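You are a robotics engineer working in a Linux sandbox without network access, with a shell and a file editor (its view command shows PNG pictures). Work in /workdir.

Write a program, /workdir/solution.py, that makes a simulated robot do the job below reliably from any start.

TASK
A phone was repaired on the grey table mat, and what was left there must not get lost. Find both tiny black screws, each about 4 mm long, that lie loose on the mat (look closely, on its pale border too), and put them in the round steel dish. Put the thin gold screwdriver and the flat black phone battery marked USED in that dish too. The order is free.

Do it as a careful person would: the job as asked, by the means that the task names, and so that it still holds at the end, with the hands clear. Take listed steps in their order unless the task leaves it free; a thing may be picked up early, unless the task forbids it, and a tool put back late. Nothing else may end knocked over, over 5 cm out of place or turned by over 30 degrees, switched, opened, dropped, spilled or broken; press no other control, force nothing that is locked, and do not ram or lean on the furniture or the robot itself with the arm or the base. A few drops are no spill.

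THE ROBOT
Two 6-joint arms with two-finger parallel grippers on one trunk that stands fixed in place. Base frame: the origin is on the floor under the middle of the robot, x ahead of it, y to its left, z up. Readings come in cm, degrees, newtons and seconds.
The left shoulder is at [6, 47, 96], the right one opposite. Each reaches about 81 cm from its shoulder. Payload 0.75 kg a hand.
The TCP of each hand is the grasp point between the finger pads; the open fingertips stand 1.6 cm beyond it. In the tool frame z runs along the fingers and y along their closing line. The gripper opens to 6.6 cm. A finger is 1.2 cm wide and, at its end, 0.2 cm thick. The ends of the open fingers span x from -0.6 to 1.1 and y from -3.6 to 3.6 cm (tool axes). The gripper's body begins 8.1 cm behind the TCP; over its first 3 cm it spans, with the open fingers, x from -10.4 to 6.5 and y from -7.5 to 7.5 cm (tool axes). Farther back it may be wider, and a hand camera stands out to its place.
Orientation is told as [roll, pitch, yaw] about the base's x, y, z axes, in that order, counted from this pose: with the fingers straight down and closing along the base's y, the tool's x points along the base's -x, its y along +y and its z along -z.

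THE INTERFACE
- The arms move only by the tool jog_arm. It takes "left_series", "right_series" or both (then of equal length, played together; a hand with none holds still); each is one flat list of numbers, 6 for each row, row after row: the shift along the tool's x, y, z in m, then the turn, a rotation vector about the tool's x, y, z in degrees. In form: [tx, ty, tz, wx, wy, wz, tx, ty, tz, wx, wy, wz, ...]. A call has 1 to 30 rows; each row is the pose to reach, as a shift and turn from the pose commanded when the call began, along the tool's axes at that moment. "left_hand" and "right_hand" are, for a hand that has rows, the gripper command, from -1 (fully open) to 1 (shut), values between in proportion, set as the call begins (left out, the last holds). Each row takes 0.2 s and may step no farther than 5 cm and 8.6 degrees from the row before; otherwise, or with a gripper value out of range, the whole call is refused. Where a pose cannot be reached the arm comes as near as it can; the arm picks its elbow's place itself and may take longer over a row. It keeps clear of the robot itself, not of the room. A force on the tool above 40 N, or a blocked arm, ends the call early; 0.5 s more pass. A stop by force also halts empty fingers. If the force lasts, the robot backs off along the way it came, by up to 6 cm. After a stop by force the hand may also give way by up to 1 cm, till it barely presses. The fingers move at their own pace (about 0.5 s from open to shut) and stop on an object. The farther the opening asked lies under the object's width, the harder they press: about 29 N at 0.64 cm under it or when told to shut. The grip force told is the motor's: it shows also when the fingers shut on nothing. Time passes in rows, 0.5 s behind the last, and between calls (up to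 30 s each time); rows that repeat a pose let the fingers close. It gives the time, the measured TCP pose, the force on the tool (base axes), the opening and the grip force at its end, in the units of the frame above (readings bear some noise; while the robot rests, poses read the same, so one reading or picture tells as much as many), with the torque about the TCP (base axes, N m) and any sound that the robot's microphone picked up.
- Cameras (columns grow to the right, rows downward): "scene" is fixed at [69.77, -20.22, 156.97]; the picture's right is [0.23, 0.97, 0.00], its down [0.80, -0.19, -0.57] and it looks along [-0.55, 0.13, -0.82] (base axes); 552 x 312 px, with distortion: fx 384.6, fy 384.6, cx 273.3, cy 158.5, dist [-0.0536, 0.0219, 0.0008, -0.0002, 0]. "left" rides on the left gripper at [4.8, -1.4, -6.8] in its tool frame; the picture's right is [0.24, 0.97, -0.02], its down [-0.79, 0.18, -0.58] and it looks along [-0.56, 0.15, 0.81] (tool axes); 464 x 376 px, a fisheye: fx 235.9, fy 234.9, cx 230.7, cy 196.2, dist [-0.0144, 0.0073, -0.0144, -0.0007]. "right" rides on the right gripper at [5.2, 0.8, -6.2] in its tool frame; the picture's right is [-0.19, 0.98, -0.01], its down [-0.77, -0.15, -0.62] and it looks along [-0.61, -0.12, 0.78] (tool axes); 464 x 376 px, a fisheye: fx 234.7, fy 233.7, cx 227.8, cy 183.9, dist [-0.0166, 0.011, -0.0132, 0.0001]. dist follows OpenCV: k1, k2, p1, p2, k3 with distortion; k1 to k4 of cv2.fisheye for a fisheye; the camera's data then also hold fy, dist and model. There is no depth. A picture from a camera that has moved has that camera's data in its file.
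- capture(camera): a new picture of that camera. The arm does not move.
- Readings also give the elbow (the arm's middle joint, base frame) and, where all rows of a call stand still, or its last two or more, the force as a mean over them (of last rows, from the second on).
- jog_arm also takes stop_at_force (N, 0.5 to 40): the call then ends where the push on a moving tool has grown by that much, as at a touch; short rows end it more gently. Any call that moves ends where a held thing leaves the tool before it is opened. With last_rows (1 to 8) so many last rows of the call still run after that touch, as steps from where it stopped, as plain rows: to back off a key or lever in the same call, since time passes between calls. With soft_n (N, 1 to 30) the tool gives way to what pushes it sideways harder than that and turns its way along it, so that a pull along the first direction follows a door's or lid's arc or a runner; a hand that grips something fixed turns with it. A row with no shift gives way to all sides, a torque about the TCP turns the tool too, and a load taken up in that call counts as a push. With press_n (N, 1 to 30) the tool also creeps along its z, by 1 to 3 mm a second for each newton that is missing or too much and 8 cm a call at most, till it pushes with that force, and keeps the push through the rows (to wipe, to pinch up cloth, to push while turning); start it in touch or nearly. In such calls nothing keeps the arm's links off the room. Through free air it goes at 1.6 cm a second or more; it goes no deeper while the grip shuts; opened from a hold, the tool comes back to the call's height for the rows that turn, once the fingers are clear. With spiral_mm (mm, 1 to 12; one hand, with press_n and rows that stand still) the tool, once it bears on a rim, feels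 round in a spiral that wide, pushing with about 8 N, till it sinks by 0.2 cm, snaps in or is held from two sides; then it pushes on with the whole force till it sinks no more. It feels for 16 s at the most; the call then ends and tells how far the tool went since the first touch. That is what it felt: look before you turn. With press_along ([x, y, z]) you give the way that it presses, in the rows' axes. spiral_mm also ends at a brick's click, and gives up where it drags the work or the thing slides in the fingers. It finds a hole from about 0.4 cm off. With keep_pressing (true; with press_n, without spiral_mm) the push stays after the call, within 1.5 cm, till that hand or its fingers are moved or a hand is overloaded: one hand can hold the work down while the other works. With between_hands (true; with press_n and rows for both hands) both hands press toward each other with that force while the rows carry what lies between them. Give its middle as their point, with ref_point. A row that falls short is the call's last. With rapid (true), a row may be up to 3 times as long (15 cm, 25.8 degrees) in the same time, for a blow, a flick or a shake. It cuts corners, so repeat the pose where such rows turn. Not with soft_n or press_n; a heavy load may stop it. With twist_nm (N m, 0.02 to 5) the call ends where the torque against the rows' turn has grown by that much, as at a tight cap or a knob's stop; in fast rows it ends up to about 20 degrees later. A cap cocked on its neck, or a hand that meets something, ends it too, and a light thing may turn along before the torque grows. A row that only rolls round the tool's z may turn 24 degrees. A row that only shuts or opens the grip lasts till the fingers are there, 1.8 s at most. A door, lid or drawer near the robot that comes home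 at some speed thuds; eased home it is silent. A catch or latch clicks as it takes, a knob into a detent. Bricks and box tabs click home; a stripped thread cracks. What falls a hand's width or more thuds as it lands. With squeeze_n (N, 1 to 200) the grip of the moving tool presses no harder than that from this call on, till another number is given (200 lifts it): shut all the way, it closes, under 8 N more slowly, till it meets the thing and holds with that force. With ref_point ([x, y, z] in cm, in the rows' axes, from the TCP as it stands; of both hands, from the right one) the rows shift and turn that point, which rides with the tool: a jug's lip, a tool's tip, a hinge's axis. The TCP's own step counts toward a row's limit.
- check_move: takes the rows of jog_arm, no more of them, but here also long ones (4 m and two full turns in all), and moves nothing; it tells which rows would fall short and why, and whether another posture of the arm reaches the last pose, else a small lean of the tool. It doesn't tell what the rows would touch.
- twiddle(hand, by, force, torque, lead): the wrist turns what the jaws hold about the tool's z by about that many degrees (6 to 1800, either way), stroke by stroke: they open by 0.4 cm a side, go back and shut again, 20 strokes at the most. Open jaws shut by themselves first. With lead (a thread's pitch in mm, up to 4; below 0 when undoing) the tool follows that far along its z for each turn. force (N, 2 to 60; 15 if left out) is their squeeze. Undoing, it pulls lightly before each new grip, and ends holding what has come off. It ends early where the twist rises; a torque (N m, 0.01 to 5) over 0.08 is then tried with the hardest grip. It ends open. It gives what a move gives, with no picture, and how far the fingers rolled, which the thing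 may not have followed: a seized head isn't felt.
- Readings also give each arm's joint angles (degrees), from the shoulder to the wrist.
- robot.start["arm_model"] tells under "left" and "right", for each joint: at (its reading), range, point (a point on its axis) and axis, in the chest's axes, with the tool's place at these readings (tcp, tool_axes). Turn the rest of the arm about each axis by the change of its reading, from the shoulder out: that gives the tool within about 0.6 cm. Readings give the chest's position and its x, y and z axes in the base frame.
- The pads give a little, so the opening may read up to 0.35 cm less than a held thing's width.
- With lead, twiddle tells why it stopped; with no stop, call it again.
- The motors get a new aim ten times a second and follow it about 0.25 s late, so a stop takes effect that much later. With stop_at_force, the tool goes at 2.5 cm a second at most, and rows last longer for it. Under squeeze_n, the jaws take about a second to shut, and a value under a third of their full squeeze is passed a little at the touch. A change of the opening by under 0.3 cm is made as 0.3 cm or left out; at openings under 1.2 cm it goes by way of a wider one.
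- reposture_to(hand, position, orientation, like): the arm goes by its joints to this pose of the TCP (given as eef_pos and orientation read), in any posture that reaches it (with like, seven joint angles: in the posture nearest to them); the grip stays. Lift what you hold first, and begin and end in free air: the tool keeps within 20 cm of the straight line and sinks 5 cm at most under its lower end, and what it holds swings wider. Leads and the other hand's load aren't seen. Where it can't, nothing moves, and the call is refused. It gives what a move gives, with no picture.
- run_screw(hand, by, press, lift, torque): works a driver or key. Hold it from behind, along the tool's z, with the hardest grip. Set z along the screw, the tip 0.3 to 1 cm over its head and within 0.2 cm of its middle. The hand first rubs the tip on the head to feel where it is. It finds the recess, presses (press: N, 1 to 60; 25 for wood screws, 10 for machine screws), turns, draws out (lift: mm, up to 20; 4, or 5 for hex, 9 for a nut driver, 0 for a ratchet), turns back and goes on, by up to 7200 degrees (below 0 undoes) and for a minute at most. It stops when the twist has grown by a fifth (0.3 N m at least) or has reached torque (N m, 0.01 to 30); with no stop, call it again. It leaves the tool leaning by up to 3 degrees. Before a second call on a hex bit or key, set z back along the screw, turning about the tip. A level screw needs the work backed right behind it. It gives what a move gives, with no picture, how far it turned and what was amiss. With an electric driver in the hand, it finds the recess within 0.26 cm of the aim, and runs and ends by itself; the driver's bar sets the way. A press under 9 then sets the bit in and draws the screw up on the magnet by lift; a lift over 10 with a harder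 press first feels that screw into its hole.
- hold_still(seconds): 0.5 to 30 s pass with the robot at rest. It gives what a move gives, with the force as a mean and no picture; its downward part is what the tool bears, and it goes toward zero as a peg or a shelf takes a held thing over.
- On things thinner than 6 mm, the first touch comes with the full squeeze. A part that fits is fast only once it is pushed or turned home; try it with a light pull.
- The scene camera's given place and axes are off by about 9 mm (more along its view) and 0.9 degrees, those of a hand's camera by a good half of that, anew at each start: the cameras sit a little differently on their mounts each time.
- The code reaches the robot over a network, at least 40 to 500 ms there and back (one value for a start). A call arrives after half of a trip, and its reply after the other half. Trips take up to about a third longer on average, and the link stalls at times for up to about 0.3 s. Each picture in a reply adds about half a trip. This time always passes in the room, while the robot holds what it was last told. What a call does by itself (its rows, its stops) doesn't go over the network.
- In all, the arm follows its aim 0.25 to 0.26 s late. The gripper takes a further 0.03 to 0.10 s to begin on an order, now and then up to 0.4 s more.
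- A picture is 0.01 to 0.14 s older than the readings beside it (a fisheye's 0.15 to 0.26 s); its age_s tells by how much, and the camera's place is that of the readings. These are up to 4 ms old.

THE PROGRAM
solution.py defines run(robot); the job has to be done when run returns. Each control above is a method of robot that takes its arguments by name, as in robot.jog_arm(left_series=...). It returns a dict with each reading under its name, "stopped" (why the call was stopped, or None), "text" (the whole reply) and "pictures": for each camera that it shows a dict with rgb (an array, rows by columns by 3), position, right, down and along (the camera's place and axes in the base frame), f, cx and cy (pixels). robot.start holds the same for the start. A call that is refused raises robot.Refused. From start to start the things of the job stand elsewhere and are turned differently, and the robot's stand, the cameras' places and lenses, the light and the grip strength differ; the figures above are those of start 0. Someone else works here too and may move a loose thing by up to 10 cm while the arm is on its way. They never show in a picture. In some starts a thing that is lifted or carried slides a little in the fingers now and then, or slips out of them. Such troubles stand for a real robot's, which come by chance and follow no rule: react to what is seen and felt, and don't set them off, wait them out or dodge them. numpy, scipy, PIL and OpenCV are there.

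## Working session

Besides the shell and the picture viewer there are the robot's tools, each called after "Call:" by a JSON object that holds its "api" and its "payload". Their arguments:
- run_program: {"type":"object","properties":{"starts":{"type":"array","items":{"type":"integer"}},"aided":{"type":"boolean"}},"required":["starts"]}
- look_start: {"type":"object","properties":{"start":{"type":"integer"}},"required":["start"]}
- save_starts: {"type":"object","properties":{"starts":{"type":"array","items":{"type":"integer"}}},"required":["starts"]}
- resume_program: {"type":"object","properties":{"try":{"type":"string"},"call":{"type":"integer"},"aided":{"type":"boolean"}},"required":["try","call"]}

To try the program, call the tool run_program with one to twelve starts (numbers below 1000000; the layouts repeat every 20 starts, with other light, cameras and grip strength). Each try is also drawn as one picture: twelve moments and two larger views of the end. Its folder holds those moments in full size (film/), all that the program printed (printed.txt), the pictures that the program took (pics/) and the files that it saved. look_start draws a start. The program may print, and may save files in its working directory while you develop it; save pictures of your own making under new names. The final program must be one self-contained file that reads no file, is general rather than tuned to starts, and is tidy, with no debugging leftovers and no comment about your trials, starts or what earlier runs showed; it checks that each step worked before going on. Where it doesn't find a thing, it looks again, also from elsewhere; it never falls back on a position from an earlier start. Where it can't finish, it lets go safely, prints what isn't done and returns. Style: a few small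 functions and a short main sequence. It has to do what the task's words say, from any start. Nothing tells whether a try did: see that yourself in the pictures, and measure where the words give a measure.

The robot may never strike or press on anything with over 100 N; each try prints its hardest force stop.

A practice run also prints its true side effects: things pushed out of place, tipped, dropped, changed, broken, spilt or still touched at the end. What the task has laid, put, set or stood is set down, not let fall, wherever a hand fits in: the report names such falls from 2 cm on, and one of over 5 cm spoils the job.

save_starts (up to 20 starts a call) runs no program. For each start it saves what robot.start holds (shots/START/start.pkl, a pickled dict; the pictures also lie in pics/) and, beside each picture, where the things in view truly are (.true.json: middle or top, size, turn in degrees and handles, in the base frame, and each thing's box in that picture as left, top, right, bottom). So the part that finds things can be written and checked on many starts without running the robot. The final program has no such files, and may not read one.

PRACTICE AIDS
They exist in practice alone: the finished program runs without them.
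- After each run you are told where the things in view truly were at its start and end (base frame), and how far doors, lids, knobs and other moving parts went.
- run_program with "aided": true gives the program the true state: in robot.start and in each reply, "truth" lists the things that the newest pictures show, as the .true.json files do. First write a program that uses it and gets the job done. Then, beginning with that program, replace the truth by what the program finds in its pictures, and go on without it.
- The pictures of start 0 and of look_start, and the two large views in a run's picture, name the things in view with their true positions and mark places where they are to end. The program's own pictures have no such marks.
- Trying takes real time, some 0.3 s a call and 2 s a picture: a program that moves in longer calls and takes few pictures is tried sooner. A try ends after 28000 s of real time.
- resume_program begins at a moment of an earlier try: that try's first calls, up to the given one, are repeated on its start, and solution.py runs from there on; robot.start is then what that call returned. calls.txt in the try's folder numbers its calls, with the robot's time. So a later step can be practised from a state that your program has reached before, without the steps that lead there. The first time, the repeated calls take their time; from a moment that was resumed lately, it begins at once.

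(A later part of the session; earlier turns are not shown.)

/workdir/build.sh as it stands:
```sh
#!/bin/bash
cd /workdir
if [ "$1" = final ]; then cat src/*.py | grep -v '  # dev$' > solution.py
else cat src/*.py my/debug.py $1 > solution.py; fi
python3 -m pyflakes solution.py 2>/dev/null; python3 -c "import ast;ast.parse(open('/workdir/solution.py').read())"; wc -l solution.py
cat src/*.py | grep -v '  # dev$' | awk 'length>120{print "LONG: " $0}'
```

```bash
cd /workdir && awk '/call283 /,/call312 /' runs/035_start15/trace.txt | sed 's/lag \[[^]]*\]//' | cut -c1-110; echo; awk '/call44 /,/call77 /' runs/035_start15/trace.txt | sed 's/lag \[[^]]*\]//' | cut -c1-110
```

```text
    call283 t450 r n5 [-16.94 -13.92   5.77] tilt 0  el 114 fz 6.0 F 6 op 3.3 
    call284 t451 r n4 [-16.94 -13.9    5.01] tilt 0  el 115 fz 6.5 F 7 op 3.3 
  view46 call285 right m71 corr [-0.01 -0.01  0.01] ff True
speck 1 0.184 10.77 [-16.98 -13.74]
    call286 t453 r n5 [-16.99 -13.75   3.27] tilt 1  el 115 fz 5.9 F 7 op 3.3 
    call287 t454 r n4 [-16.97 -13.7    2.52] tilt 1  el 115 fz 6.0 F 7 op 3.3 
  view47 call288 right m74 corr [-0.01 -0.01  0.01] ff True
speck 2 0.222 17.5 [-16.95 -13.74]
    call289 t456 r n2 [-16.97 -13.73   2.54] tilt 1  el 115 fz 5.0 F 6 op 1.6 G
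    call290 t457 r n5 [-17.06 -13.78   1.31] tilt 1  el 116 fz 7.1 F 8 op 1.6 
    call291 t459 r n4 [-17.04 -13.77   0.29] tilt 1  el 116 fz 6.7 F 7 op 1.6 
    call292 t460 r n1 [-17.01 -13.76   0.26] tilt 1  el 116 fz 5.6 F 6 op 1.6 
    call293 t460 r n1 [-17.03 -13.75   0.23] tilt 1  el 116 fz 6.1 F 6 op 1.56 
    call294 t461 r n1 [-17.02 -13.77   0.18] tilt 1  el 116 fz 8.1 F 8 op 1.56 
    call295 t462 r n1 [-17.02 -13.81   0.1 ] tilt 1  el 116 fz 8.7 F 9 op 1.56 
    call296 t463 r n1 [-17.02 -13.82   0.05] tilt 1  el 116 fz 11.6 F 12 op 1.56 
    call297 t464 r n1 [-17.03 -13.83   0.05] tilt 1  el 116 fz 1.3 F 3 op 1.56 
AIM screw [ 0.1  -0.02 -0.05 -0.7   0.11 -0.09]
    call298 t465 r n2 [-17.04 -13.86   0.07] tilt 1  el 116 fz -0.1 F 3 op 0.75 G
    call299 t467 r n2 [-17.02 -13.83   0.03] tilt 1  el 116 fz 2.9 F 3 op 0.2 G
    call300 t468 r n5 [-17.15 -13.86   1.42] tilt 1  el 116 fz -8.9 F 15 op 0.2 
    call301 t470 r n5 [-17.61 -14.07   2.1 ] tilt 1  el 116 fz -9.7 F 10 op 0.2 
    call302 t471 r n4 [-17.45 -13.96   2.33] tilt 1  el 116 fz -8.1 F 10 op 0.2 
HELD screw 0.2
VAR 6 C 1 0 0.2 0 0
TILT 1 -10 116
    call303 t475 r n17 [ -5.49 -17.71   2.4 ] tilt 1  el 93 fz 4.3 F 15 op 0.2 
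    call304 t477 r n4 [ -5.32 -17.63   1.44] tilt 1  el 93 fz 4.6 F 14 op 0.2 
    call305 t478 r n4 [ -5.25 -17.41   0.95] tilt 1  el 93 fz 6.6 F 13 op 0.2 
    call306 t480 r n2 [ -4.93 -17.78   0.97] tilt 1  el 93 fz 6.9 F 9 op 1.56 G
    call307 t481 r n5 [ -5.05 -17.63   2.02] tilt 1  el 93 fz -9.1 F 10 op 1.63 
    call308 t484 r n9 [ -5.02 -17.8    6.85] tilt 1  el 91 fz -8.9 F 9 op 1.63 
    call309 t486 r n9 [-16.94 -13.81   7.07] tilt 1  el 114 fz -4.2 F 16 op 1.63 
    call310 t487 r n2 [-16.97 -13.77   7.07] tilt 1  el 114 fz -6.1 F 12 op 6.6 G
  view48 call311 right m72 corr [-0.19 -0.01  0.01] ff True
sweep 49 0.9 [-14.3 -16.9]
    call312 t489 r n5 [-15.66 -16.84   7.04] tilt 0  el 114 fz -8.2 F 8 op 6.6 

    call44 t78 r n2 [ -4.64 -18.1    6.92] tilt 0  el 91 fz -5.8 F 13 op 6.6 
    call45 t80 r n2 [ -4.63 -18.11   6.92] tilt 0  el 91 fz -4.3 F 15 op 3.3 G
    call46 t81 r n5 [ -4.34 -18.04   5.83] tilt 0  el 91 fz 6.1 F 6 op 3.3 
    call47 t83 r n4 [ -4.4  -18.     5.13] tilt 0  el 92 fz 6.1 F 7 op 3.3 
  view10 call48 right m39 corr [-0.    0.02 -0.01] ff True
speck 1 0.379 15.89 [ -4.45 -18.08]
    call49 t84 r n4 [ -4.36 -18.     4.68] tilt 0  el 92 fz 5.8 F 6 op 3.3 
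    call50 t86 r n5 [ -4.49 -18.02   3.36] tilt 0  el 92 fz 4.8 F 5 op 3.3 
    call51 t87 r n4 [ -4.55 -18.26   2.39] tilt 0  el 93 fz 3.1 F 6 op 3.3 
  view11 call52 right m30 corr [-0.    0.04 -0.01] ff True
speck 2 0.412 9.41 [ -4.5  -18.07]
    call53 t89 r n2 [ -4.59 -18.21   2.28] tilt 0  el 93 fz 4.1 F 6 op 1.6 G
    call54 t90 r n5 [ -4.4  -18.03   1.25] tilt 0  el 93 fz 5.8 F 7 op 1.6 
    call55 t92 r n4 [ -4.47 -18.07   0.59] tilt 1  el 93 fz 4.9 F 6 op 1.6 
    call56 t93 r n1 [ -4.5  -18.09   0.34] tilt 0  el 93 fz 5.3 F 5 op 1.6 
    call57 t93 r n1 [ -4.49 -18.06   0.22] tilt 1  el 93 fz 4.5 F 5 op 1.6 
    call58 t94 r n1 [ -4.53 -18.07   0.14] tilt 0  el 93 fz 4.5 F 5 op 1.6 
    call59 t95 r n1 [ -4.5  -18.06   0.09] tilt 0  el 93 fz 5.4 F 6 op 1.6 
    call60 t96 r n1 [ -4.51 -18.07  -0.01] tilt 0  el 93 fz 6.5 F 7 op 1.6 
    call61 t97 r n1 [ -4.5  -18.07  -0.01] tilt 0  el 93 fz 9.1 F 9 op 1.63 
    call62 t98 r n1 [ -4.5  -18.07  -0.02] tilt 0  el 93 fz 2.8 F 7 op 1.6 
AIM screw [ 0.04  0.    0.02 -0.46 -0.15 -0.13]
    call63 t99 r n2 [ -4.52 -18.07  -0.02] tilt 0  el 93 fz -0.1 F 7 op 0.61 G
    call64 t100 r n2 [ -4.54 -18.05   0.  ] tilt 0  el 94 fz 0.5 F 4 op 0.17 G
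    call65 t102 r n5 [ -4.9  -18.16   0.99] tilt 0  el 93 fz -9.7 F 10 op 0.17 
    call66 t103 r n4 [ -4.72 -18.05   1.33] tilt 0  el 94 fz -8.0 F 10 op 0.17 
    call67 t104 r n5 [ -4.81 -18.06   2.39] tilt 0  el 94 fz -8.4 F 9 op 0.17 
HELD screw 0.17
VAR 0 C 1 0 0.17 0 0
TILT 0 78 94
    call68 t108 r n16 [ -5.34 -17.45   2.59] tilt 1  el 94 fz -6.3 F 17 op 0.17 
    call69 t110 r n5 [ -5.37 -17.5    1.61] tilt 1  el 94 fz 4.3 F 8 op 0.17 
    call70 t111 r n4 [ -5.41 -17.87   0.87] tilt 0  el 94 fz 7.7 F 14 op 0.17 
    call71 t112 r n2 [ -5.3  -18.     0.79] tilt 0  el 94 fz 6.8 F 10 op 1.53 G
    call72 t114 r n5 [ -5.49 -17.87   2.2 ] tilt 0  el 94 fz -9.9 F 13 op 1.56 
    call73 t116 r n9 [ -5.36 -18.01   6.9 ] tilt 0  el 92 fz -9.7 F 10 op 1.56 
    call74 t120 r n13 [ -4.59 -18.13   6.82] tilt 0  el 89 fz 1.6 F 16 op 1.56 
    call75 t121 r n2 [ -4.58 -18.12   6.82] tilt 0  el 89 fz 2.0 F 13 op 6.6 G
  view12 call76 right m69 corr [-0.06  0.04  0.03] ff True
sweep 49 5.24 [ -5.3 -18.2]
    call77 t124 r n11 [ -5.12 -18.13   6.99] tilt 0  el 92 fz -6.7 F 15 op 6.6 
```

```bash
cd /workdir && ./build.sh
```

```text
1209 solution.py
```

Call:
{"api": "run_program", "payload": {"starts": [100,101,102,103,104,105,106,107,108,109,110,111]}}

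```text
start 100: the program ran to its end; ended at 446 s after 282 calls; force stops 0; side effects: none; picture: runs/036_start100/film.png
truly, at the start (base frame, cm): steel parts dish middle [34.0, -8.2, 79.1], turned -139.0 degrees; precision screwdriver middle [35.7, 12.3, 77.2], turned 28.0 degrees; used phone battery middle [40.3, -24.0, 77.0], turned 77.0 degrees; table mat middle [44.2, 1.0, 76.7], turned -94.0 degrees; red glasses middle [44.3, 22.0, 78.7], turned -63.0 degrees; red glasses left arm middle [44.7, 21.7, 77.4], turned to -0.0 degrees (shut 0.0, open 84.0); green phone middle [55.5, -3.0, 77.3], turned 174.0 degrees; red glasses right arm middle [44.5, 22.6, 77.2], turned to -0.0 degrees (shut 0.0, open 84.0); black glasses middle [51.4, 19.9, 78.6], turned -50.0 degrees; black glasses left arm middle [52.0, 19.8, 77.4], turned to -0.0 degrees (shut 0.0, open 84.0); black glasses right arm middle [51.6, 20.6, 77.2], turned to -0.0 degrees (shut 0.0, open 84.0)
truly, at the end (base frame, cm): steel parts dish middle [34.0, -8.2, 79.1], turned -139.0 degrees; precision screwdriver middle [33.3, -8.4, 79.1], turned 116.0 degrees; used phone battery middle [33.9, -7.0, 78.5], turned 174.0 degrees; red glasses middle [44.3, 22.0, 78.7], turned -63.0 degrees; red glasses right arm middle [44.5, 22.6, 77.2], turned to -0.0 degrees (shut 0.0, open 84.0); red glasses left arm middle [44.7, 21.7, 77.4], turned to -0.0 degrees (shut 0.0, open 84.0); black glasses middle [51.4, 19.9, 78.6], turned -50.0 degrees; black glasses right arm middle [51.6, 20.6, 77.2], turned to -0.0 degrees (shut 0.0, open 84.0)
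truly, parts that move: red glasses left arm turns from 0 (shut) to 84 (open) degrees: -0 at the start, -0 to -0 on the way, -0 at the end; red glasses right arm turns from 0 (shut) to 84 (open) degrees: -0 at the start, -0 to -0 on the way, -0 at the end; black glasses left arm turns from 0 (shut) to 84 (open) degrees: -0 at the start, -0 to -0 on the way, -0 at the end; black glasses right arm turns from 0 (shut) to 84 (open) degrees: -0 at the start, -0 to -0 on the way, -0 at the end; screwdriver swivel cap turns from 0 (shut) to 360 (open) degrees: 0 at the start, -0.3 to 0 on the way, -0.3 at the end; phone volume rocker turns from 0 (shut) to 3 (open) degrees: 0 at the start, 0 to 0 on the way, 0 at the end; phone power button slides from 0 (shut) to 1 (open) mm: -0 at the start, -0 to -0 on the way, -0 at the end; spray button slides from 0 (shut) to 5 (open) mm: -0 at the start, -0 to -0 on the way, -0 at the end
All four things are in the dish.

start 101: the program ran to its end; ended at 353 s after 238 calls; force stops 0; side effects: none; picture: runs/036_start101/film.png
truly, at the start (base frame, cm): steel parts dish middle [36.3, 1.1, 79.0], turned 40.0 degrees; precision screwdriver middle [34.7, 17.1, 77.4], turned 128.0 degrees; used phone battery middle [33.9, -13.4, 77.2], turned 161.0 degrees; table mat middle [44.1, 4.8, 76.9], turned -92.0 degrees; screwdriver swivel cap middle [39.0, 20.5, 77.4], turned to -0.0 degrees (shut 0.0, open 360.0); red glasses middle [43.4, 25.8, 78.8], turned -61.0 degrees; red glasses left arm middle [43.9, 25.6, 77.6], turned to -0.0 degrees (shut 0.0, open 84.0); red glasses right arm middle [43.6, 26.4, 77.4], turned to -0.0 degrees (shut 0.0, open 84.0); black glasses middle [50.7, 24.0, 78.8], turned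 -48.0 degrees; green phone middle [55.6, 1.2, 77.5], turned 176.0 degrees; black glasses left arm middle [51.2, 24.0, 77.6], turned to -0.0 degrees (shut 0.0, open 84.0); black glasses right arm middle [50.8, 24.7, 77.5], turned to -0.0 degrees (shut 0.0, open 84.0)
truly, at the end (base frame, cm): steel parts dish middle [36.3, 1.1, 79.0], turned 39.0 degrees; precision screwdriver middle [35.8, 2.0, 79.1], turned 33.0 degrees; used phone battery middle [37.2, 0.5, 78.5], turned 147.0 degrees; red glasses middle [43.4, 25.8, 78.8], turned -61.0 degrees; red glasses right arm middle [43.6, 26.4, 77.4], turned to -0.0 degrees (shut 0.0, open 84.0); red glasses left arm middle [43.9, 25.6, 77.6], turned to -0.0 degrees (shut 0.0, open 84.0); black glasses middle [50.7, 24.0, 78.8], turned -48.0 degrees; black glasses right arm middle [50.8, 24.7, 77.5], turned to -0.0 degrees (shut 0.0, open 84.0); black glasses left arm middle [51.2, 24.0, 77.6], turned to -0.0 degrees (shut 0.0, open 84.0)
truly, parts that move: screwdriver swivel cap turns from 0 (shut) to 360 (open) degrees: -0 at the start, -0.1 to -0 on the way, -0.1 at the end; red glasses left arm turns from 0 (shut) to 84 (open) degrees: -0 at the start, -0 to -0 on the way, -0 at the end; red glasses right arm turns from 0 (shut) to 84 (open) degrees: -0 at the start, -0 to -0 on the way, -0 at the end; black glasses left arm turns from 0 (shut) to 84 (open) degrees: -0 at the start, -0 to -0 on the way, -0 at the end; black glasses right arm turns from 0 (shut) to 84 (open) degrees: -0 at the start, -0 to -0 on the way, -0 at the end; phone volume rocker turns from 0 (shut) to 3 (open) degrees: 0 at the start, 0 to 0 on the way, 0 at the end; glasses case lid turns from 0 (shut) to 95 (open) degrees: -0 at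 the start, -0 to -0 on the way, -0 at the end; phone power button slides from 0 (shut) to 1 (open) mm: -0 at the start, -0 to -0 on the way, -0 at the end
All four things are in the dish.

start 102: the program ran to its end; ended at 803 s after 433 calls; force stops 0; side effects: none; picture: runs/036_start102/film.png
truly, at the start (base frame, cm): steel parts dish middle [44.9, -9.3, 79.3], turned 141.0 degrees; precision screwdriver middle [38.5, 12.8, 77.4], turned -57.0 degrees; used phone battery middle [34.2, -24.6, 77.2], turned 88.0 degrees; screwdriver swivel cap middle [33.9, 9.9, 77.4], turned to -0.0 degrees (shut 0.0, open 360.0); table mat middle [49.4, 1.5, 76.9], turned -95.0 degrees; red glasses middle [49.7, 22.5, 78.9], turned -64.0 degrees; red glasses left arm middle [50.1, 22.2, 77.6], turned to -0.0 degrees (shut 0.0, open 84.0); red glasses right arm middle [50.0, 23.1, 77.5], turned to -0.0 degrees (shut 0.0, open 84.0); green phone middle [60.7, -2.6, 77.5], turned 173.0 degrees; black glasses middle [56.8, 20.3, 78.9], turned -51.0 degrees; black glasses left arm middle [57.4, 20.2, 77.6], turned to -0.0 degrees (shut 0.0, open 84.0); black glasses right arm middle [57.0, 21.0, 77.5], turned to -0.0 degrees (shut 0.0, open 84.0)
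truly, at the end (base frame, cm): steel parts dish middle [46.5, -7.7, 79.3], turned 144.0 degrees; precision screwdriver middle [45.3, -8.1, 79.3], turned 164.0 degrees; used phone battery middle [47.0, -7.7, 78.7], turned 134.0 degrees; red glasses middle [49.7, 22.5, 78.9], turned -64.0 degrees; red glasses right arm middle [50.0, 23.1, 77.5], turned to -0.0 degrees (shut 0.0, open 84.0); red glasses left arm middle [50.1, 22.2, 77.6], turned to -0.0 degrees (shut 0.0, open 84.0)
truly, parts that move: screwdriver swivel cap turns from 0 (shut) to 360 (open) degrees: -0 at the start, -0 to 0.7 on the way, 0.7 at the end; red glasses left arm turns from 0 (shut) to 84 (open) degrees: -0 at the start, -0 to -0 on the way, -0 at the end; red glasses right arm turns from 0 (shut) to 84 (open) degrees: -0 at the start, -0 to -0 on the way, -0 at the end; black glasses left arm turns from 0 (shut) to 84 (open) degrees: -0 at the start, -0 to -0 on the way, -0 at the end; black glasses right arm turns from 0 (shut) to 84 (open) degrees: -0 at the start, -0 to -0 on the way, -0 at the end; phone volume rocker turns from 0 (shut) to 3 (open) degrees: 0 at the start, 0 to 0 on the way, 0 at the end; phone power button slides from 0 (shut) to 1 (open) mm: -0 at the start, -0 to -0 on the way, -0 at the end; glasses case lid turns from 0 (shut) to 95 (open) degrees: -0 at the start, -0 to -0 on the way, -0 at the end
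the right hand has lost what it held
the battery was not found
the screwdriver is no longer where it was seen
All four things are in the dish.

start 103: the program ran to its end; ended at 466 s after 269 calls; force stops 0; side effects: none; picture: runs/036_start103/film.png
truly, at the start (base frame, cm): steel parts dish middle [38.4, 3.4, 78.8], turned 93.0 degrees; precision screwdriver middle [30.5, 21.4, 77.0], turned 10.0 degrees; used phone battery middle [43.8, -10.5, 76.8], turned -6.0 degrees; screwdriver swivel cap middle [31.5, 16.0, 77.0], turned to -0.0 degrees (shut 0.0, open 360.0); table mat middle [41.0, 12.4, 76.5], turned -89.0 degrees; red glasses middle [39.2, 33.4, 78.4], turned -58.0 degrees; red glasses left arm middle [39.6, 33.2, 77.2], turned to -0.0 degrees (shut 0.0, open 84.0); red glasses right arm middle [39.3, 34.0, 77.1], turned to -0.0 degrees (shut 0.0, open 84.0); green phone middle [52.7, 9.5, 77.1], turned 179.0 degrees; black glasses middle [46.5, 31.9, 78.5], turned -45.0 degrees; black glasses left arm middle [47.1, 32.0, 77.2], turned to -0.0 degrees (shut 0.0, open 84.0); charging plug middle [66.3, -8.9, 76.7], turned 93.0 degrees; black glasses right arm middle [46.6, 32.7, 77.1], turned to -0.0 degrees (shut 0.0, open 84.0)
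truly, at the end (base frame, cm): steel parts dish middle [38.5, 3.3, 78.8], turned 94.0 degrees; precision screwdriver middle [37.1, 4.2, 78.8], turned 37.0 degrees; used phone battery middle [38.7, 2.8, 78.2], turned -32.0 degrees; red glasses middle [39.2, 33.4, 78.4], turned -58.0 degrees; red glasses right arm middle [39.3, 34.0, 77.1], turned to -0.0 degrees (shut 0.0, open 84.0); red glasses left arm middle [39.6, 33.2, 77.2], turned to -0.0 degrees (shut 0.0, open 84.0); black glasses middle [46.5, 31.9, 78.5], turned -45.0 degrees; black glasses right arm middle [46.6, 32.7, 77.1], turned to -0.0 degrees (shut 0.0, open 84.0); black glasses left arm middle [47.1, 32.0, 77.2], turned to -0.0 degrees (shut 0.0, open 84.0); glasses case lid middle [63.5, 51.5, 79.7], turned to -0.0 degrees (shut 0.0, open 95.0); glasses case middle [63.6, 51.5, 77.4], turned -89.0 degrees
truly, parts that move: screwdriver swivel cap turns from 0 (shut) to 360 (open) degrees: -0 at the start, -0 to 0.3 on the way, 0.3 at the end; red glasses left arm turns from 0 (shut) to 84 (open) degrees: -0 at the start, -0 to -0 on the way, -0 at the end; red glasses right arm turns from 0 (shut) to 84 (open) degrees: -0 at the start, -0 to -0 on the way, -0 at the end; black glasses left arm turns from 0 (shut) to 84 (open) degrees: -0 at the start, -0 to -0 on the way, -0 at the end; black glasses right arm turns from 0 (shut) to 84 (open) degrees: -0 at the start, -0 to -0 on the way, -0 at the end; glasses case lid turns from 0 (shut) to 95 (open) degrees: -0 at the start, -0 to -0 on the way, -0 at the end; phone volume rocker turns from 0 (shut) to 3 (open) degrees: -0 at the start, -0 to -0 on the way, 0 at the end; phone power button slides from 0 (shut) to 1 (open) mm: -0 at the start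, -0 to -0 on the way, -0 at the end
All four things are in the dish.

start 104: the program ran to its end; ended at 380 s after 266 calls; force stops 0; side effects: none; picture: runs/036_start104/film.png
truly, at the start (base frame, cm): steel parts dish middle [41.9, 3.0, 79.6], turned 165.0 degrees; precision screwdriver middle [36.7, 18.9, 77.9], turned -57.0 degrees; used phone battery middle [46.4, -13.7, 77.7], turned -167.0 degrees; screwdriver swivel cap middle [32.1, 16.0, 77.9], turned to -0.0 degrees (shut 0.0, open 360.0); table mat middle [46.1, 9.4, 77.4], turned -86.0 degrees; red glasses middle [43.3, 30.2, 79.3], turned -55.0 degrees; red glasses left arm middle [43.8, 30.0, 78.1], turned to -0.0 degrees (shut 0.0, open 84.0); red glasses right arm middle [43.5, 30.8, 77.9], turned to -0.0 degrees (shut 0.0, open 84.0); black glasses middle [50.7, 29.1, 79.4], turned -42.0 degrees; green phone middle [57.9, 7.0, 78.0], turned -179.0 degrees; black glasses left arm middle [51.3, 29.1, 78.1], turned to -0.0 degrees (shut 0.0, open 84.0); black glasses right arm middle [50.8, 29.9, 78.0], turned to -0.0 degrees (shut 0.0, open 84.0)
truly, at the end (base frame, cm): steel parts dish middle [41.9, 3.0, 79.6], turned 165.0 degrees; precision screwdriver middle [41.7, 3.2, 79.7], turned -143.0 degrees; used phone battery middle [43.3, 2.1, 79.1], turned 143.0 degrees; red glasses middle [43.3, 30.2, 79.3], turned -55.0 degrees; red glasses right arm middle [43.5, 30.8, 77.9], turned to -0.0 degrees (shut 0.0, open 84.0); red glasses left arm middle [43.8, 30.0, 78.1], turned to -0.0 degrees (shut 0.0, open 84.0); black glasses middle [50.7, 29.1, 79.4], turned -42.0 degrees; black glasses right arm middle [50.8, 29.9, 78.0], turned to -0.0 degrees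 (shut 0.0, open 84.0); black glasses left arm middle [51.3, 29.1, 78.1], turned to -0.0 degrees (shut 0.0, open 84.0); glasses case lid middle [66.9, 49.4, 80.5], turned to -0.0 degrees (shut 0.0, open 95.0)
truly, parts that move: screwdriver swivel cap turns from 0 (shut) to 360 (open) degrees: -0 at the start, -0 to 0.1 on the way, 0.1 at the end; red glasses left arm turns from 0 (shut) to 84 (open) degrees: -0 at the start, -0 to -0 on the way, -0 at the end; red glasses right arm turns from 0 (shut) to 84 (open) degrees: -0 at the start, -0 to -0 on the way, -0 at the end; black glasses left arm turns from 0 (shut) to 84 (open) degrees: -0 at the start, -0 to -0 on the way, -0 at the end; black glasses right arm turns from 0 (shut) to 84 (open) degrees: -0 at the start, -0 to -0 on the way, -0 at the end; glasses case lid turns from 0 (shut) to 95 (open) degrees: -0 at the start, -0 to -0 on the way, -0 at the end; phone volume rocker turns from 0 (shut) to 3 (open) degrees: -0 at the start, -0 to -0 on the way, 0 at the end; phone power button slides from 0 (shut) to 1 (open) mm: -0 at the start, -0 to -0 on the way, -0 at the end
All four things are in the dish.

start 105: the program ran to its end; ended at 423 s after 289 calls; force stops 0; side effects: none; picture: runs/036_start105/film.png
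truly, at the start (base frame, cm): steel parts dish middle [41.4, 4.3, 79.8], turned 167.0 degrees; precision screwdriver middle [33.8, 19.4, 78.2], turned -14.0 degrees; used phone battery middle [41.4, -9.7, 77.9], turned 148.0 degrees; table mat middle [46.2, 7.6, 77.6], turned -93.0 degrees; screwdriver swivel cap middle [32.4, 14.1, 78.2], turned to -0.0 degrees (shut 0.0, open 360.0); green phone middle [57.6, 3.9, 78.2], turned 175.0 degrees; red glasses middle [45.7, 28.6, 79.5], turned -62.0 degrees; red glasses left arm middle [46.1, 28.4, 78.3], turned to -0.0 degrees (shut 0.0, open 84.0); red glasses right arm middle [45.9, 29.2, 78.2], turned to -0.0 degrees (shut 0.0, open 84.0); black pry stick middle [68.8, -2.2, 77.9], turned -98.0 degrees; black glasses middle [52.9, 26.7, 79.6], turned -49.0 degrees; charging plug middle [70.3, -20.2, 77.9], turned 25.0 degrees; black glasses left arm middle [53.5, 26.6, 78.4], turned to -0.0 degrees (shut 0.0, open 84.0); black glasses right arm middle [53.1, 27.4, 78.2], turned to -0.0 degrees (shut 0.0, open 84.0)
truly, at the end (base frame, cm): steel parts dish middle [41.5, 4.1, 79.8], turned 171.0 degrees; precision screwdriver middle [41.1, 4.8, 79.8], turned 41.0 degrees; used phone battery middle [42.0, 3.9, 79.3], turned 145.0 degrees; red glasses middle [45.7, 28.6, 79.5], turned -62.0 degrees; red glasses right arm middle [45.9, 29.2, 78.2], turned to -0.0 degrees (shut 0.0, open 84.0); red glasses left arm middle [46.1, 28.4, 78.3], turned to -0.0 degrees (shut 0.0, open 84.0); black glasses middle [52.9, 26.7, 79.6], turned -49.0 degrees; black glasses right arm middle [53.1, 27.4, 78.2], turned to -0.0 degrees (shut 0.0, open 84.0); black glasses left arm middle [53.5, 26.6, 78.4], turned to -0.0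 degrees (shut 0.0, open 84.0)
truly, parts that move: screwdriver swivel cap turns from 0 (shut) to 360 (open) degrees: -0 at the start, -0 to -0 on the way, -0 at the end; red glasses left arm turns from 0 (shut) to 84 (open) degrees: -0 at the start, -0 to -0 on the way, -0 at the end; red glasses right arm turns from 0 (shut) to 84 (open) degrees: -0 at the start, -0 to -0 on the way, -0 at the end; black glasses left arm turns from 0 (shut) to 84 (open) degrees: -0 at the start, -0 to -0 on the way, -0 at the end; black glasses right arm turns from 0 (shut) to 84 (open) degrees: -0 at the start, -0 to -0 on the way, -0 at the end; phone volume rocker turns from 0 (shut) to 3 (open) degrees: -0 at the start, -0 to -0 on the way, 0 at the end; phone power button slides from 0 (shut) to 1 (open) mm: -0 at the start, -0 to -0 on the way, -0 at the end; glasses case lid turns from 0 (shut) to 95 (open) degrees: -0 at the start, -0 to -0 on the way, -0 at the end
All four things are in the dish.

start 106: the program ran to its end; ended at 576 s after 306 calls; force stops 0; side effects: none; picture: runs/036_start106/film.png
truly, at the start (base frame, cm): steel parts dish middle [44.6, 9.3, 79.1], turned -87.0 degrees; precision screwdriver middle [36.9, 20.2, 77.5], turned -145.0 degrees; used phone battery middle [36.6, -15.6, 77.2], turned 97.0 degrees; table mat middle [49.9, 9.5, 77.0], turned -83.0 degrees; red glasses middle [46.1, 30.1, 78.9], turned -53.0 degrees; red glasses left arm middle [46.6, 30.0, 77.7], turned to -0.0 degrees (shut 0.0, open 84.0); red glasses right arm middle [46.2, 30.8, 77.5], turned to -0.0 degrees (shut 0.0, open 84.0); black glasses middle [53.5, 29.4, 79.0], turned -39.0 degrees; black glasses left arm middle [54.1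, 29.5, 77.7], turned to -0.0 degrees (shut 0.0, open 84.0); black glasses right arm middle [53.6, 30.2, 77.5], turned to -0.0 degrees (shut 0.0, open 84.0); green phone middle [61.8, 7.6, 77.6], turned -176.0 degrees
truly, at the end (base frame, cm): steel parts dish middle [44.6, 9.3, 79.1], turned -87.0 degrees; precision screwdriver middle [44.5, 9.0, 79.2], turned -134.0 degrees; used phone battery middle [44.2, 9.1, 78.6], turned 146.0 degrees; red glasses middle [46.1, 30.1, 78.9], turned -53.0 degrees; red glasses right arm middle [46.3, 30.8, 77.5], turned to -0.0 degrees (shut 0.0, open 84.0); red glasses left arm middle [46.6, 30.0, 77.7], turned to -0.0 degrees (shut 0.0, open 84.0); black glasses middle [53.5, 29.4, 79.0], turned -39.0 degrees; black glasses right arm middle [53.6, 30.2, 77.5], turned to -0.0 degrees (shut 0.0, open 84.0); black glasses left arm middle [54.1, 29.5, 77.7], turned to -0.0 degrees (shut 0.0, open 84.0)
truly, parts that move: red glasses left arm turns from 0 (shut) to 84 (open) degrees: -0 at the start, -0 to -0 on the way, -0 at the end; red glasses right arm turns from 0 (shut) to 84 (open) degrees: -0 at the start, -0 to -0 on the way, -0 at the end; black glasses left arm turns from 0 (shut) to 84 (open) degrees: -0 at the start, -0 to -0 on the way, -0 at the end; black glasses right arm turns from 0 (shut) to 84 (open) degrees: -0 at the start, -0 to -0 on the way, -0 at the end; glasses case lid turns from 0 (shut) to 95 (open) degrees: -0 at the start, -0 to -0 on the way, -0 at the end; screwdriver swivel cap turns from 0 (shut) to 360 (open) degrees: -0 at the start, -0.2 to -0 on the way, -0.2 at the end; phone volume rocker turns from 0 (shut) to 3 (open) degrees: -0 at the start, -0 to -0 on the way, 0 at the end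; phone power button slides from 0 (shut) to 1 (open) mm: -0 at the start, -0 to -0 on the way, -0 at the end
All four things are in the dish.

start 107: the program ran to its end; ended at 405 s after 250 calls; force stops 0; side effects: none; picture: runs/036_start107/film.png
truly, at the start (base frame, cm): steel parts dish middle [42.6, -1.5, 78.8], turned 140.0 degrees; precision screwdriver middle [42.8, 15.4, 76.9], turned 61.0 degrees; used phone battery middle [50.7, -20.6, 76.7], turned 92.0 degrees; red glasses middle [52.8, 22.2, 78.4], turned -63.0 degrees; table mat middle [52.7, 1.2, 76.4], turned -94.0 degrees; red glasses left arm middle [53.2, 22.0, 77.1], turned to -0.0 degrees (shut 0.0, open 84.0); red glasses right arm middle [53.1, 22.8, 77.0], turned to -0.0 degrees (shut 0.0, open 84.0); black glasses middle [60.0, 20.1, 78.4], turned -50.0 degrees; black glasses left arm middle [60.6, 20.0, 77.1], turned to -0.0 degrees (shut 0.0, open 84.0); black glasses right arm middle [60.2, 20.8, 77.0], turned to -0.0 degrees (shut 0.0, open 84.0); green phone middle [64.0, -2.8, 77.0], turned 174.0 degrees
truly, at the end (base frame, cm): steel parts dish middle [42.6, -1.6, 78.8], turned 142.0 degrees; precision screwdriver middle [41.5, -1.3, 78.8], turned 129.0 degrees; used phone battery middle [42.2, -0.7, 78.2], turned 172.0 degrees; red glasses middle [52.8, 22.2, 78.4], turned -63.0 degrees; red glasses right arm middle [53.1, 22.8, 76.9], turned to -0.0 degrees (shut 0.0, open 84.0); red glasses left arm middle [53.2, 22.0, 77.1], turned to -0.0 degrees (shut 0.0, open 84.0)
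truly, parts that move: red glasses left arm turns from 0 (shut) to 84 (open) degrees: -0 at the start, -0 to -0 on the way, -0 at the end; red glasses right arm turns from 0 (shut) to 84 (open) degrees: -0 at the start, -0 to -0 on the way, -0 at the end; black glasses left arm turns from 0 (shut) to 84 (open) degrees: -0 at the start, -0 to -0 on the way, -0 at the end; black glasses right arm turns from 0 (shut) to 84 (open) degrees: -0 at the start, -0 to -0 on the way, -0 at the end; screwdriver swivel cap turns from 0 (shut) to 360 (open) degrees: 0 at the start, -1.9 to 0 on the way, -1.9 at the end; phone volume rocker turns from 0 (shut) to 3 (open) degrees: -0 at the start, -0 to -0 on the way, 0 at the end; phone power button slides from 0 (shut) to 1 (open) mm: -0 at the start, -0 to -0 on the way, -0 at the end; glasses case lid turns from 0 (shut) to 95 (open) degrees: -0 at the start, -0 to -0 on the way, -0 at the end
All four things are in the dish.

start 108: the program ran to its end; ended at 408 s after 267 calls; force stops 0; side effects: none; picture: runs/036_start108/film.png
truly, at the start (base frame, cm): steel parts dish middle [45.9, 3.0, 79.8], turned -176.0 degrees; precision screwdriver middle [35.5, 21.8, 78.2], turned 86.0 degrees; used phone battery middle [35.5, -15.7, 78.0], turned 11.0 degrees; table mat middle [48.3, 10.7, 77.7], turned -89.0 degrees; red glasses middle [46.4, 31.6, 79.7], turned -58.0 degrees; red glasses left arm middle [46.9, 31.4, 78.4], turned to -0.0 degrees (shut 0.0, open 84.0); red glasses right arm middle [46.6, 32.2, 78.3], turned to -0.0 degrees (shut 0.0, open 84.0); black glasses middle [53.7, 30.2, 79.7], turned -44.0 degrees; black glasses left arm middle [54.3, 30.2, 78.4], turned to -0.0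 degrees (shut 0.0, open 84.0); black glasses right arm middle [53.9, 30.9, 78.3], turned to -0.0 degrees (shut 0.0, open 84.0); green phone middle [60.0, 7.8, 78.3], turned 179.0 degrees
truly, at the end (base frame, cm): steel parts dish middle [45.9, 3.0, 79.8], turned -176.0 degrees; precision screwdriver middle [44.0, 3.7, 79.9], turned 133.0 degrees; used phone battery middle [45.9, 3.2, 79.3], turned -39.0 degrees; red glasses middle [46.4, 31.6, 79.7], turned -58.0 degrees; red glasses right arm middle [46.6, 32.2, 78.3], turned to -0.0 degrees (shut 0.0, open 84.0); red glasses left arm middle [46.9, 31.4, 78.4], turned to -0.0 degrees (shut 0.0, open 84.0); black glasses middle [53.7, 30.2, 79.7], turned -44.0 degrees; black glasses right arm middle [53.9, 30.9, 78.3], turned to -0.0 degrees (shut 0.0, open 84.0); black glasses left arm middle [54.3, 30.2, 78.4], turned to -0.0 degrees (shut 0.0, open 84.0)
truly, parts that move: red glasses left arm turns from 0 (shut) to 84 (open) degrees: -0 at the start, -0 to -0 on the way, -0 at the end; red glasses right arm turns from 0 (shut) to 84 (open) degrees: -0 at the start, -0 to -0 on the way, -0 at the end; black glasses left arm turns from 0 (shut) to 84 (open) degrees: -0 at the start, -0 to -0 on the way, -0 at the end; black glasses right arm turns from 0 (shut) to 84 (open) degrees: -0 at the start, -0 to -0 on the way, -0 at the end; screwdriver swivel cap turns from 0 (shut) to 360 (open) degrees: -0 at the start, -1.1 to -0 on the way, -1.1 at the end; glasses case lid turns from 0 (shut) to 95 (open) degrees: -0 at the start, -0 to -0 on the way, -0 at the end; phone power button slides from 0 (shut) to 1 (open) mm: -0 at the start, -0 to -0 on the way, -0 at the end
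All four things are in the dish.

start 109: the program ran to its end; ended at 388 s after 240 calls; force stops 0; side effects: none; picture: runs/036_start109/film.png
truly, at the start (base frame, cm): steel parts dish middle [38.8, 2.0, 78.7], turned 94.0 degrees; precision screwdriver middle [35.7, 15.2, 77.0], turned -65.0 degrees; used phone battery middle [32.8, -18.6, 76.8], turned 137.0 degrees; screwdriver swivel cap middle [30.7, 12.9, 77.0], turned to -0.0 degrees (shut 0.0, open 360.0); table mat middle [44.9, 7.5, 76.5], turned -85.0 degrees; red glasses middle [41.7, 28.2, 78.5], turned -54.0 degrees; red glasses left arm middle [42.1, 28.0, 77.2], turned to -0.0 degrees (shut 0.0, open 84.0); red glasses right arm middle [41.8, 28.8, 77.0], turned to -0.0 degrees (shut 0.0, open 84.0); black glasses middle [49.0, 27.3, 78.4], turned -41.0 degrees; black glasses left arm middle [49.6, 27.3, 77.2], turned to -0.0 degrees (shut 0.0, open 84.0); black glasses right arm middle [49.1, 28.0, 77.0], turned to -0.0 degrees (shut 0.0, open 84.0); green phone middle [56.7, 5.3, 77.1], turned -177.0 degrees
truly, at the end (base frame, cm): steel parts dish middle [38.8, 1.9, 78.7], turned 95.0 degrees; precision screwdriver middle [38.6, 2.3, 78.9], turned -145.0 degrees; used phone battery middle [40.0, 1.2, 78.2], turned 147.0 degrees; red glasses middle [41.7, 28.2, 78.5], turned -54.0 degrees; red glasses right arm middle [41.8, 28.9, 77.0], turned to -0.0 degrees (shut 0.0, open 84.0); red glasses left arm middle [42.1, 28.0, 77.2], turned to -0.0 degrees (shut 0.0, open 84.0); black glasses middle [49.0, 27.3, 78.4], turned -41.0 degrees; black glasses right arm middle [49.1, 28.0, 77.0], turned to -0.0 degrees (shut 0.0, open 84.0); black glasses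 left arm middle [49.6, 27.3, 77.2], turned to -0.0 degrees (shut 0.0, open 84.0); glasses case lid middle [64.8, 47.9, 79.7], turned to -0.0 degrees (shut 0.0, open 95.0); glasses case middle [64.9, 47.9, 77.3], turned -85.0 degrees
truly, parts that move: screwdriver swivel cap turns from 0 (shut) to 360 (open) degrees: -0 at the start, -0 to -0 on the way, 0 at the end; red glasses left arm turns from 0 (shut) to 84 (open) degrees: -0 at the start, -0 to -0 on the way, -0 at the end; red glasses right arm turns from 0 (shut) to 84 (open) degrees: -0 at the start, -0 to -0 on the way, -0 at the end; black glasses left arm turns from 0 (shut) to 84 (open) degrees: -0 at the start, -0 to -0 on the way, -0 at the end; black glasses right arm turns from 0 (shut) to 84 (open) degrees: -0 at the start, -0 to -0 on the way, -0 at the end; glasses case lid turns from 0 (shut) to 95 (open) degrees: -0 at the start, -0 to -0 on the way, -0 at the end; phone volume rocker turns from 0 (shut) to 3 (open) degrees: 0 at the start, 0 to 0 on the way, 0 at the end; phone power button slides from 0 (shut) to 1 (open) mm: -0 at the start, -0 to -0 on the way, -0 at the end
All four things are in the dish.

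start 110: the program ran to its end; ended at 396 s after 266 calls; force stops 0; side effects: none; picture: runs/036_start110/film.png
truly, at the start (base frame, cm): steel parts dish middle [44.5, -0.9, 80.0], turned 5.0 degrees; precision screwdriver middle [40.2, 18.7, 78.3], turned -178.0 degrees; used phone battery middle [47.6, -16.8, 78.1], turned 9.0 degrees; table mat middle [50.5, 5.5, 77.8], turned -94.0 degrees; red glasses middle [50.7, 26.5, 79.7], turned -63.0 degrees; red glasses left arm middle [51.1, 26.3, 78.5], turned to -0.0 degrees (shut 0.0, open 84.0); red glasses right arm middle [50.9, 27.1, 78.4], turned to -0.0 degrees (shut 0.0, open 84.0); black glasses middle [57.8, 24.3, 79.7], turned -50.0 degrees; green phone middle [61.8, 1.4, 78.4], turned 173.0 degrees; black glasses left arm middle [58.4, 24.3, 78.5], turned to -0.0 degrees (shut 0.0, open 84.0); black glasses right arm middle [58.0, 25.0, 78.3], turned to -0.0 degrees (shut 0.0, open 84.0)
truly, at the end (base frame, cm): steel parts dish middle [44.5, -0.9, 80.0], turned 4.0 degrees; precision screwdriver middle [45.0, -0.6, 80.1], turned -143.0 degrees; used phone battery middle [45.6, -1.2, 79.5], turned -42.0 degrees; red glasses middle [50.7, 26.5, 79.7], turned -63.0 degrees; red glasses right arm middle [50.9, 27.1, 78.4], turned to -0.0 degrees (shut 0.0, open 84.0); red glasses left arm middle [51.1, 26.3, 78.5], turned to -0.0 degrees (shut 0.0, open 84.0); black glasses middle [57.8, 24.3, 79.7], turned -50.0 degrees; black glasses right arm middle [58.0, 25.0, 78.3], turned to -0.0 degrees (shut 0.0, open 84.0)
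truly, parts that move: red glasses left arm turns from 0 (shut) to 84 (open) degrees: -0 at the start, -0 to -0 on the way, -0 at the end; red glasses right arm turns from 0 (shut) to 84 (open) degrees: -0 at the start, -0 to -0 on the way, -0 at the end; black glasses left arm turns from 0 (shut) to 84 (open) degrees: -0 at the start, -0 to -0 on the way, -0 at the end; black glasses right arm turns from 0 (shut) to 84 (open) degrees: -0 at the start, -0 to -0 on the way, -0 at the end; screwdriver swivel cap turns from 0 (shut) to 360 (open) degrees: -0 at the start, -0 to 15.7 on the way, 15.7 at the end; phone volume rocker turns from 0 (shut) to 3 (open) degrees: -0 at the start, -0 to -0 on the way, 0 at the end; phone power button slides from 0 (shut) to 1 (open) mm: -0 at the start, -0 to -0 on the way, -0 at the end; glasses case lid turns from 0 (shut) to 95 (open) degrees: -0 at the start, -0 to -0 on the way, -0 at the end
All four things are in the dish.

start 111: the program ran to its end; ended at 475 s after 312 calls; force stops 0; side effects: none; picture: runs/036_start111/film.png
truly, at the start (base frame, cm): steel parts dish middle [38.9, 2.9, 80.0], turned -136.0 degrees; precision screwdriver middle [39.1, 15.6, 78.4], turned -110.0 degrees; used phone battery middle [35.9, -20.1, 78.2], turned -44.0 degrees; screwdriver swivel cap middle [34.0, 17.4, 78.4], turned to -0.0 degrees (shut 0.0, open 360.0); table mat middle [48.9, 5.3, 77.9], turned -88.0 degrees; red glasses middle [46.7, 26.2, 79.8], turned -57.0 degrees; red glasses left arm middle [47.2, 26.0, 78.6], turned to -0.0 degrees (shut 0.0, open 84.0); red glasses right arm middle [46.9, 26.8, 78.4], turned to -0.0 degrees (shut 0.0, open 84.0); black glasses middle [54.1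, 24.9, 79.9], turned -44.0 degrees; black glasses left arm middle [54.7, 24.9, 78.6], turned to -0.0 degrees (shut 0.0, open 84.0); black glasses right arm middle [54.2, 25.7, 78.4], turned to -0.0 degrees (shut 0.0, open 84.0); green phone middle [60.7, 2.6, 78.5], turned -180.0 degrees
truly, at the end (base frame, cm): steel parts dish middle [38.9, 2.9, 80.0], turned -133.0 degrees; precision screwdriver middle [39.2, 3.0, 80.1], turned -143.0 degrees; used phone battery middle [39.5, 3.2, 79.5], turned -33.0 degrees; red glasses middle [46.7, 26.2, 79.8], turned -57.0 degrees; red glasses right arm middle [46.9, 26.8, 78.4], turned to -0.0 degrees (shut 0.0, open 84.0); red glasses left arm middle [47.2, 26.0, 78.6], turned to -0.0 degrees (shut 0.0, open 84.0); black glasses middle [54.1, 24.9, 79.9], turned -44.0 degrees; black glasses right arm middle [54.2, 25.7, 78.4], turned to -0.0 degrees (shut 0.0, open 84.0); black glasses left arm middle [54.7, 24.9, 78.6], turned to -0.0 degrees (shut 0.0, open 84.0)
truly, parts that move: screwdriver swivel cap turns from 0 (shut) to 360 (open) degrees: -0 at the start, -0.1 to -0 on the way, -0.1 at the end; red glasses left arm turns from 0 (shut) to 84 (open) degrees: -0 at the start, -0 to -0 on the way, -0 at the end; red glasses right arm turns from 0 (shut) to 84 (open) degrees: -0 at the start, -0 to -0 on the way, -0 at the end; black glasses left arm turns from 0 (shut) to 84 (open) degrees: -0 at the start, -0 to -0 on the way, -0 at the end; black glasses right arm turns from 0 (shut) to 84 (open) degrees: -0 at the start, -0 to -0 on the way, -0 at the end; phone volume rocker turns from 0 (shut) to 3 (open) degrees: 0 at the start, 0 to 0 on the way, 0 at the end; phone power button slides from 0 (shut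) to 1 (open) mm: -0 at the start, -0 to -0 on the way, -0 at the end; glasses case lid turns from 0 (shut) to 95 (open) degrees: -0 at the start, -0 to -0 on the way, -0 at the end
the screw is not seen in the dish where it was set down
All four things are in the dish.
```

```bash
cd /workdir && cp my/final_ctx5a.py solution.py && cd my && python3 end.py 036; grep -v "^  " ../runs/036_start111/trace.txt | awk '/^sweep [0-9]/{n++; if($3>m)m=$3; next} {if(n)print "sweeps",n,m; n=0;m=0; print}' | grep -v "^locate\|^sight" | cut -c1-80 | head -50
```

```text
start100 views 53 F 30 sweep 11 [9.61, 1.17, 1.17, 1.68, 3.66] speck 2.74 held [0.16, 0.16, 5.38, 0.7] aim 0.16 down 0.20 share 0.53 0.83 0.65   
start101 views 42 F 27 sweep 2 [5.99, 6.38] speck 3.12 held [0.17, 0.17, 5.4, 0.7] aim 0.16 down 0.33 share 0.57 0.94 0.66   
start102 views 78 F 34 sweep 7 [7.03, 11.49] speck 5.14 held [0.18, 0.16, 5.4, 5.4, 0.7] aim 0.15 down 0.81 share 0.59 0.18 0.00 DISH  
start103 views 52 F 29 sweep 11 [3.11, 5.96] speck 4.24 held [0.17, 0.2, 5.4, 0.72] aim 0.12 down 0.14 share 0.42 0.76 0.68   
start104 views 49 F 28 sweep 9 [2.69, 2.49] speck 3.48 held [0.15, 0.17, 5.38, 0.7] aim 0.14 down 0.68 share 0.50 0.72 0.63   
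start105 views 54 F 32 sweep 14 [7.03, 1.14, 11.61] speck 5.19 held [0.17, 0.18, 5.4, 0.72] aim 0.14 down 0.37 share 0.52 0.73 0.68   
start106 views 51 F 38 sweep 9 [8.07, 11.5] speck 4.01 held [0.17, 0.17, 5.4, 0.7] aim 0.17 down 0.24 share 0.64 0.83 0.74   
start107 views 43 F 27 sweep 3 [1.73, 3.88] speck 4.03 held [0.16, 0.16, 5.36, 0.72] aim 0.11 down 0.22 share 0.56 0.80 0.70   
start108 views 45 F 31 sweep 5 [2.37, 1.95] speck 3.37 held [0.22, 0.22, 5.4, 0.7] aim 0.11 down 0.20 share 0.40 0.70 0.59   
start109 views 44 F 26 sweep 4 [5.86, 2.65] speck 1.94 held [0.18, 0.32, 5.4, 0.72] aim 0.12 down 0.19 share 0.54 0.81 0.76   
start110 views 51 F 29 sweep 11 [1.51, 9.87] speck 3.27 held [0.21, 0.19, 5.4, 0.71] aim 0.19 down 0.77 share 0.54 0.80 0.80   
start111 views 56 F 31 sweep 6 [7.69, 7.1, 11.54] speck 1.05 held [0.15, 0.0, 0.15, 5.37, 0.7] aim 0.19 down 0.25 share 0.57 0.87 0.72   
sweeps 1 7.69
again 10.29 [-15.53 -17.12]
speck 1 0.237 15.62 [-15.58 -17.1 ]
speck 2 0.301 17.39 [-15.53 -17.12]
AIM screw [-0.05 -0.01  0.02  0.25 -0.2   0.03]
HELD screw 0.15
DOWN screw [-0.01  0.02 -0.06  0.26 -0.25  0.11] 0.15
speck 2 0.12 5.77 [-12.03  -5.89]
PLACED screw [-12.12  -5.84   1.39] [-12.06  -5.92  54.19   1.4 ]
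sweeps 1 7.1
again 3.01 [-10.91 -13.48]
speck 1 0.104 4.96 [-10.96 -13.53]
speck 2 0.104 4.11 [-10.95 -13.53]
AIM screw [0.19 0.04 0.02 0.18 0.59 0.03]
speck 1 0.016 0.74 [-11.1 -14.3]
HELD screw 0.0
DOWN screw [ 0.05  0.05 -0.02 -0.26  0.15  0.33] 0.0
speck 2 0.025 1.05 [-14.86  -3.3 ]
PLACED screw [-14.11  -3.53   1.38] None
SAY the screw is not seen in the dish where it was set down
sweeps 4 11.54
again 10.44 [ -4.26 -15.58]
speck 1 0.263 12.27 [ -4.31 -15.63]
speck 2 0.32 14.28 [ -4.3  -15.61]
AIM screw [ 0.04  0.01  0.06 -0.3   0.41  0.27]
HELD screw 0.15
DOWN screw [-0.02 -0.01 -0.   -0.23  0.42  0.16] 0.18
speck 2 0.284 9.69 [-14.04  -4.04]
PLACED screw [-14.06  -3.57   1.37] [-14.07  -4.04  24.13   1.4 ]
AIM battery [ 0.03 -0.05  0.03  0.19 -0.53 -0.26]
HELD battery 5.37
DOWN battery [ 0.01 -0.02  0.25  0.2   0.26  0.06] 5.37
PLACED battery [-9.81 -2.05  1.74] [-9.74 -2.1  54.2   1.71]
AIM screwdriver [-0.1   0.02 -0.03  0.81 -0.3   0.18]
HELD screwdriver 0.7
DOWN screwdriver [-0.   -0.07 -0.06  0.44  0.15  0.18] 0.7
PLACED screwdriver [-10.07  -2.04   1.71] [ -9.94  -1.75 -55.07   2.45]
END [-9.95 -2.07  7.51  3.94] [array([-12.11,  -5.94]), array([-14.07,  -4.04])]
SAY All four things are in the dish.
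```

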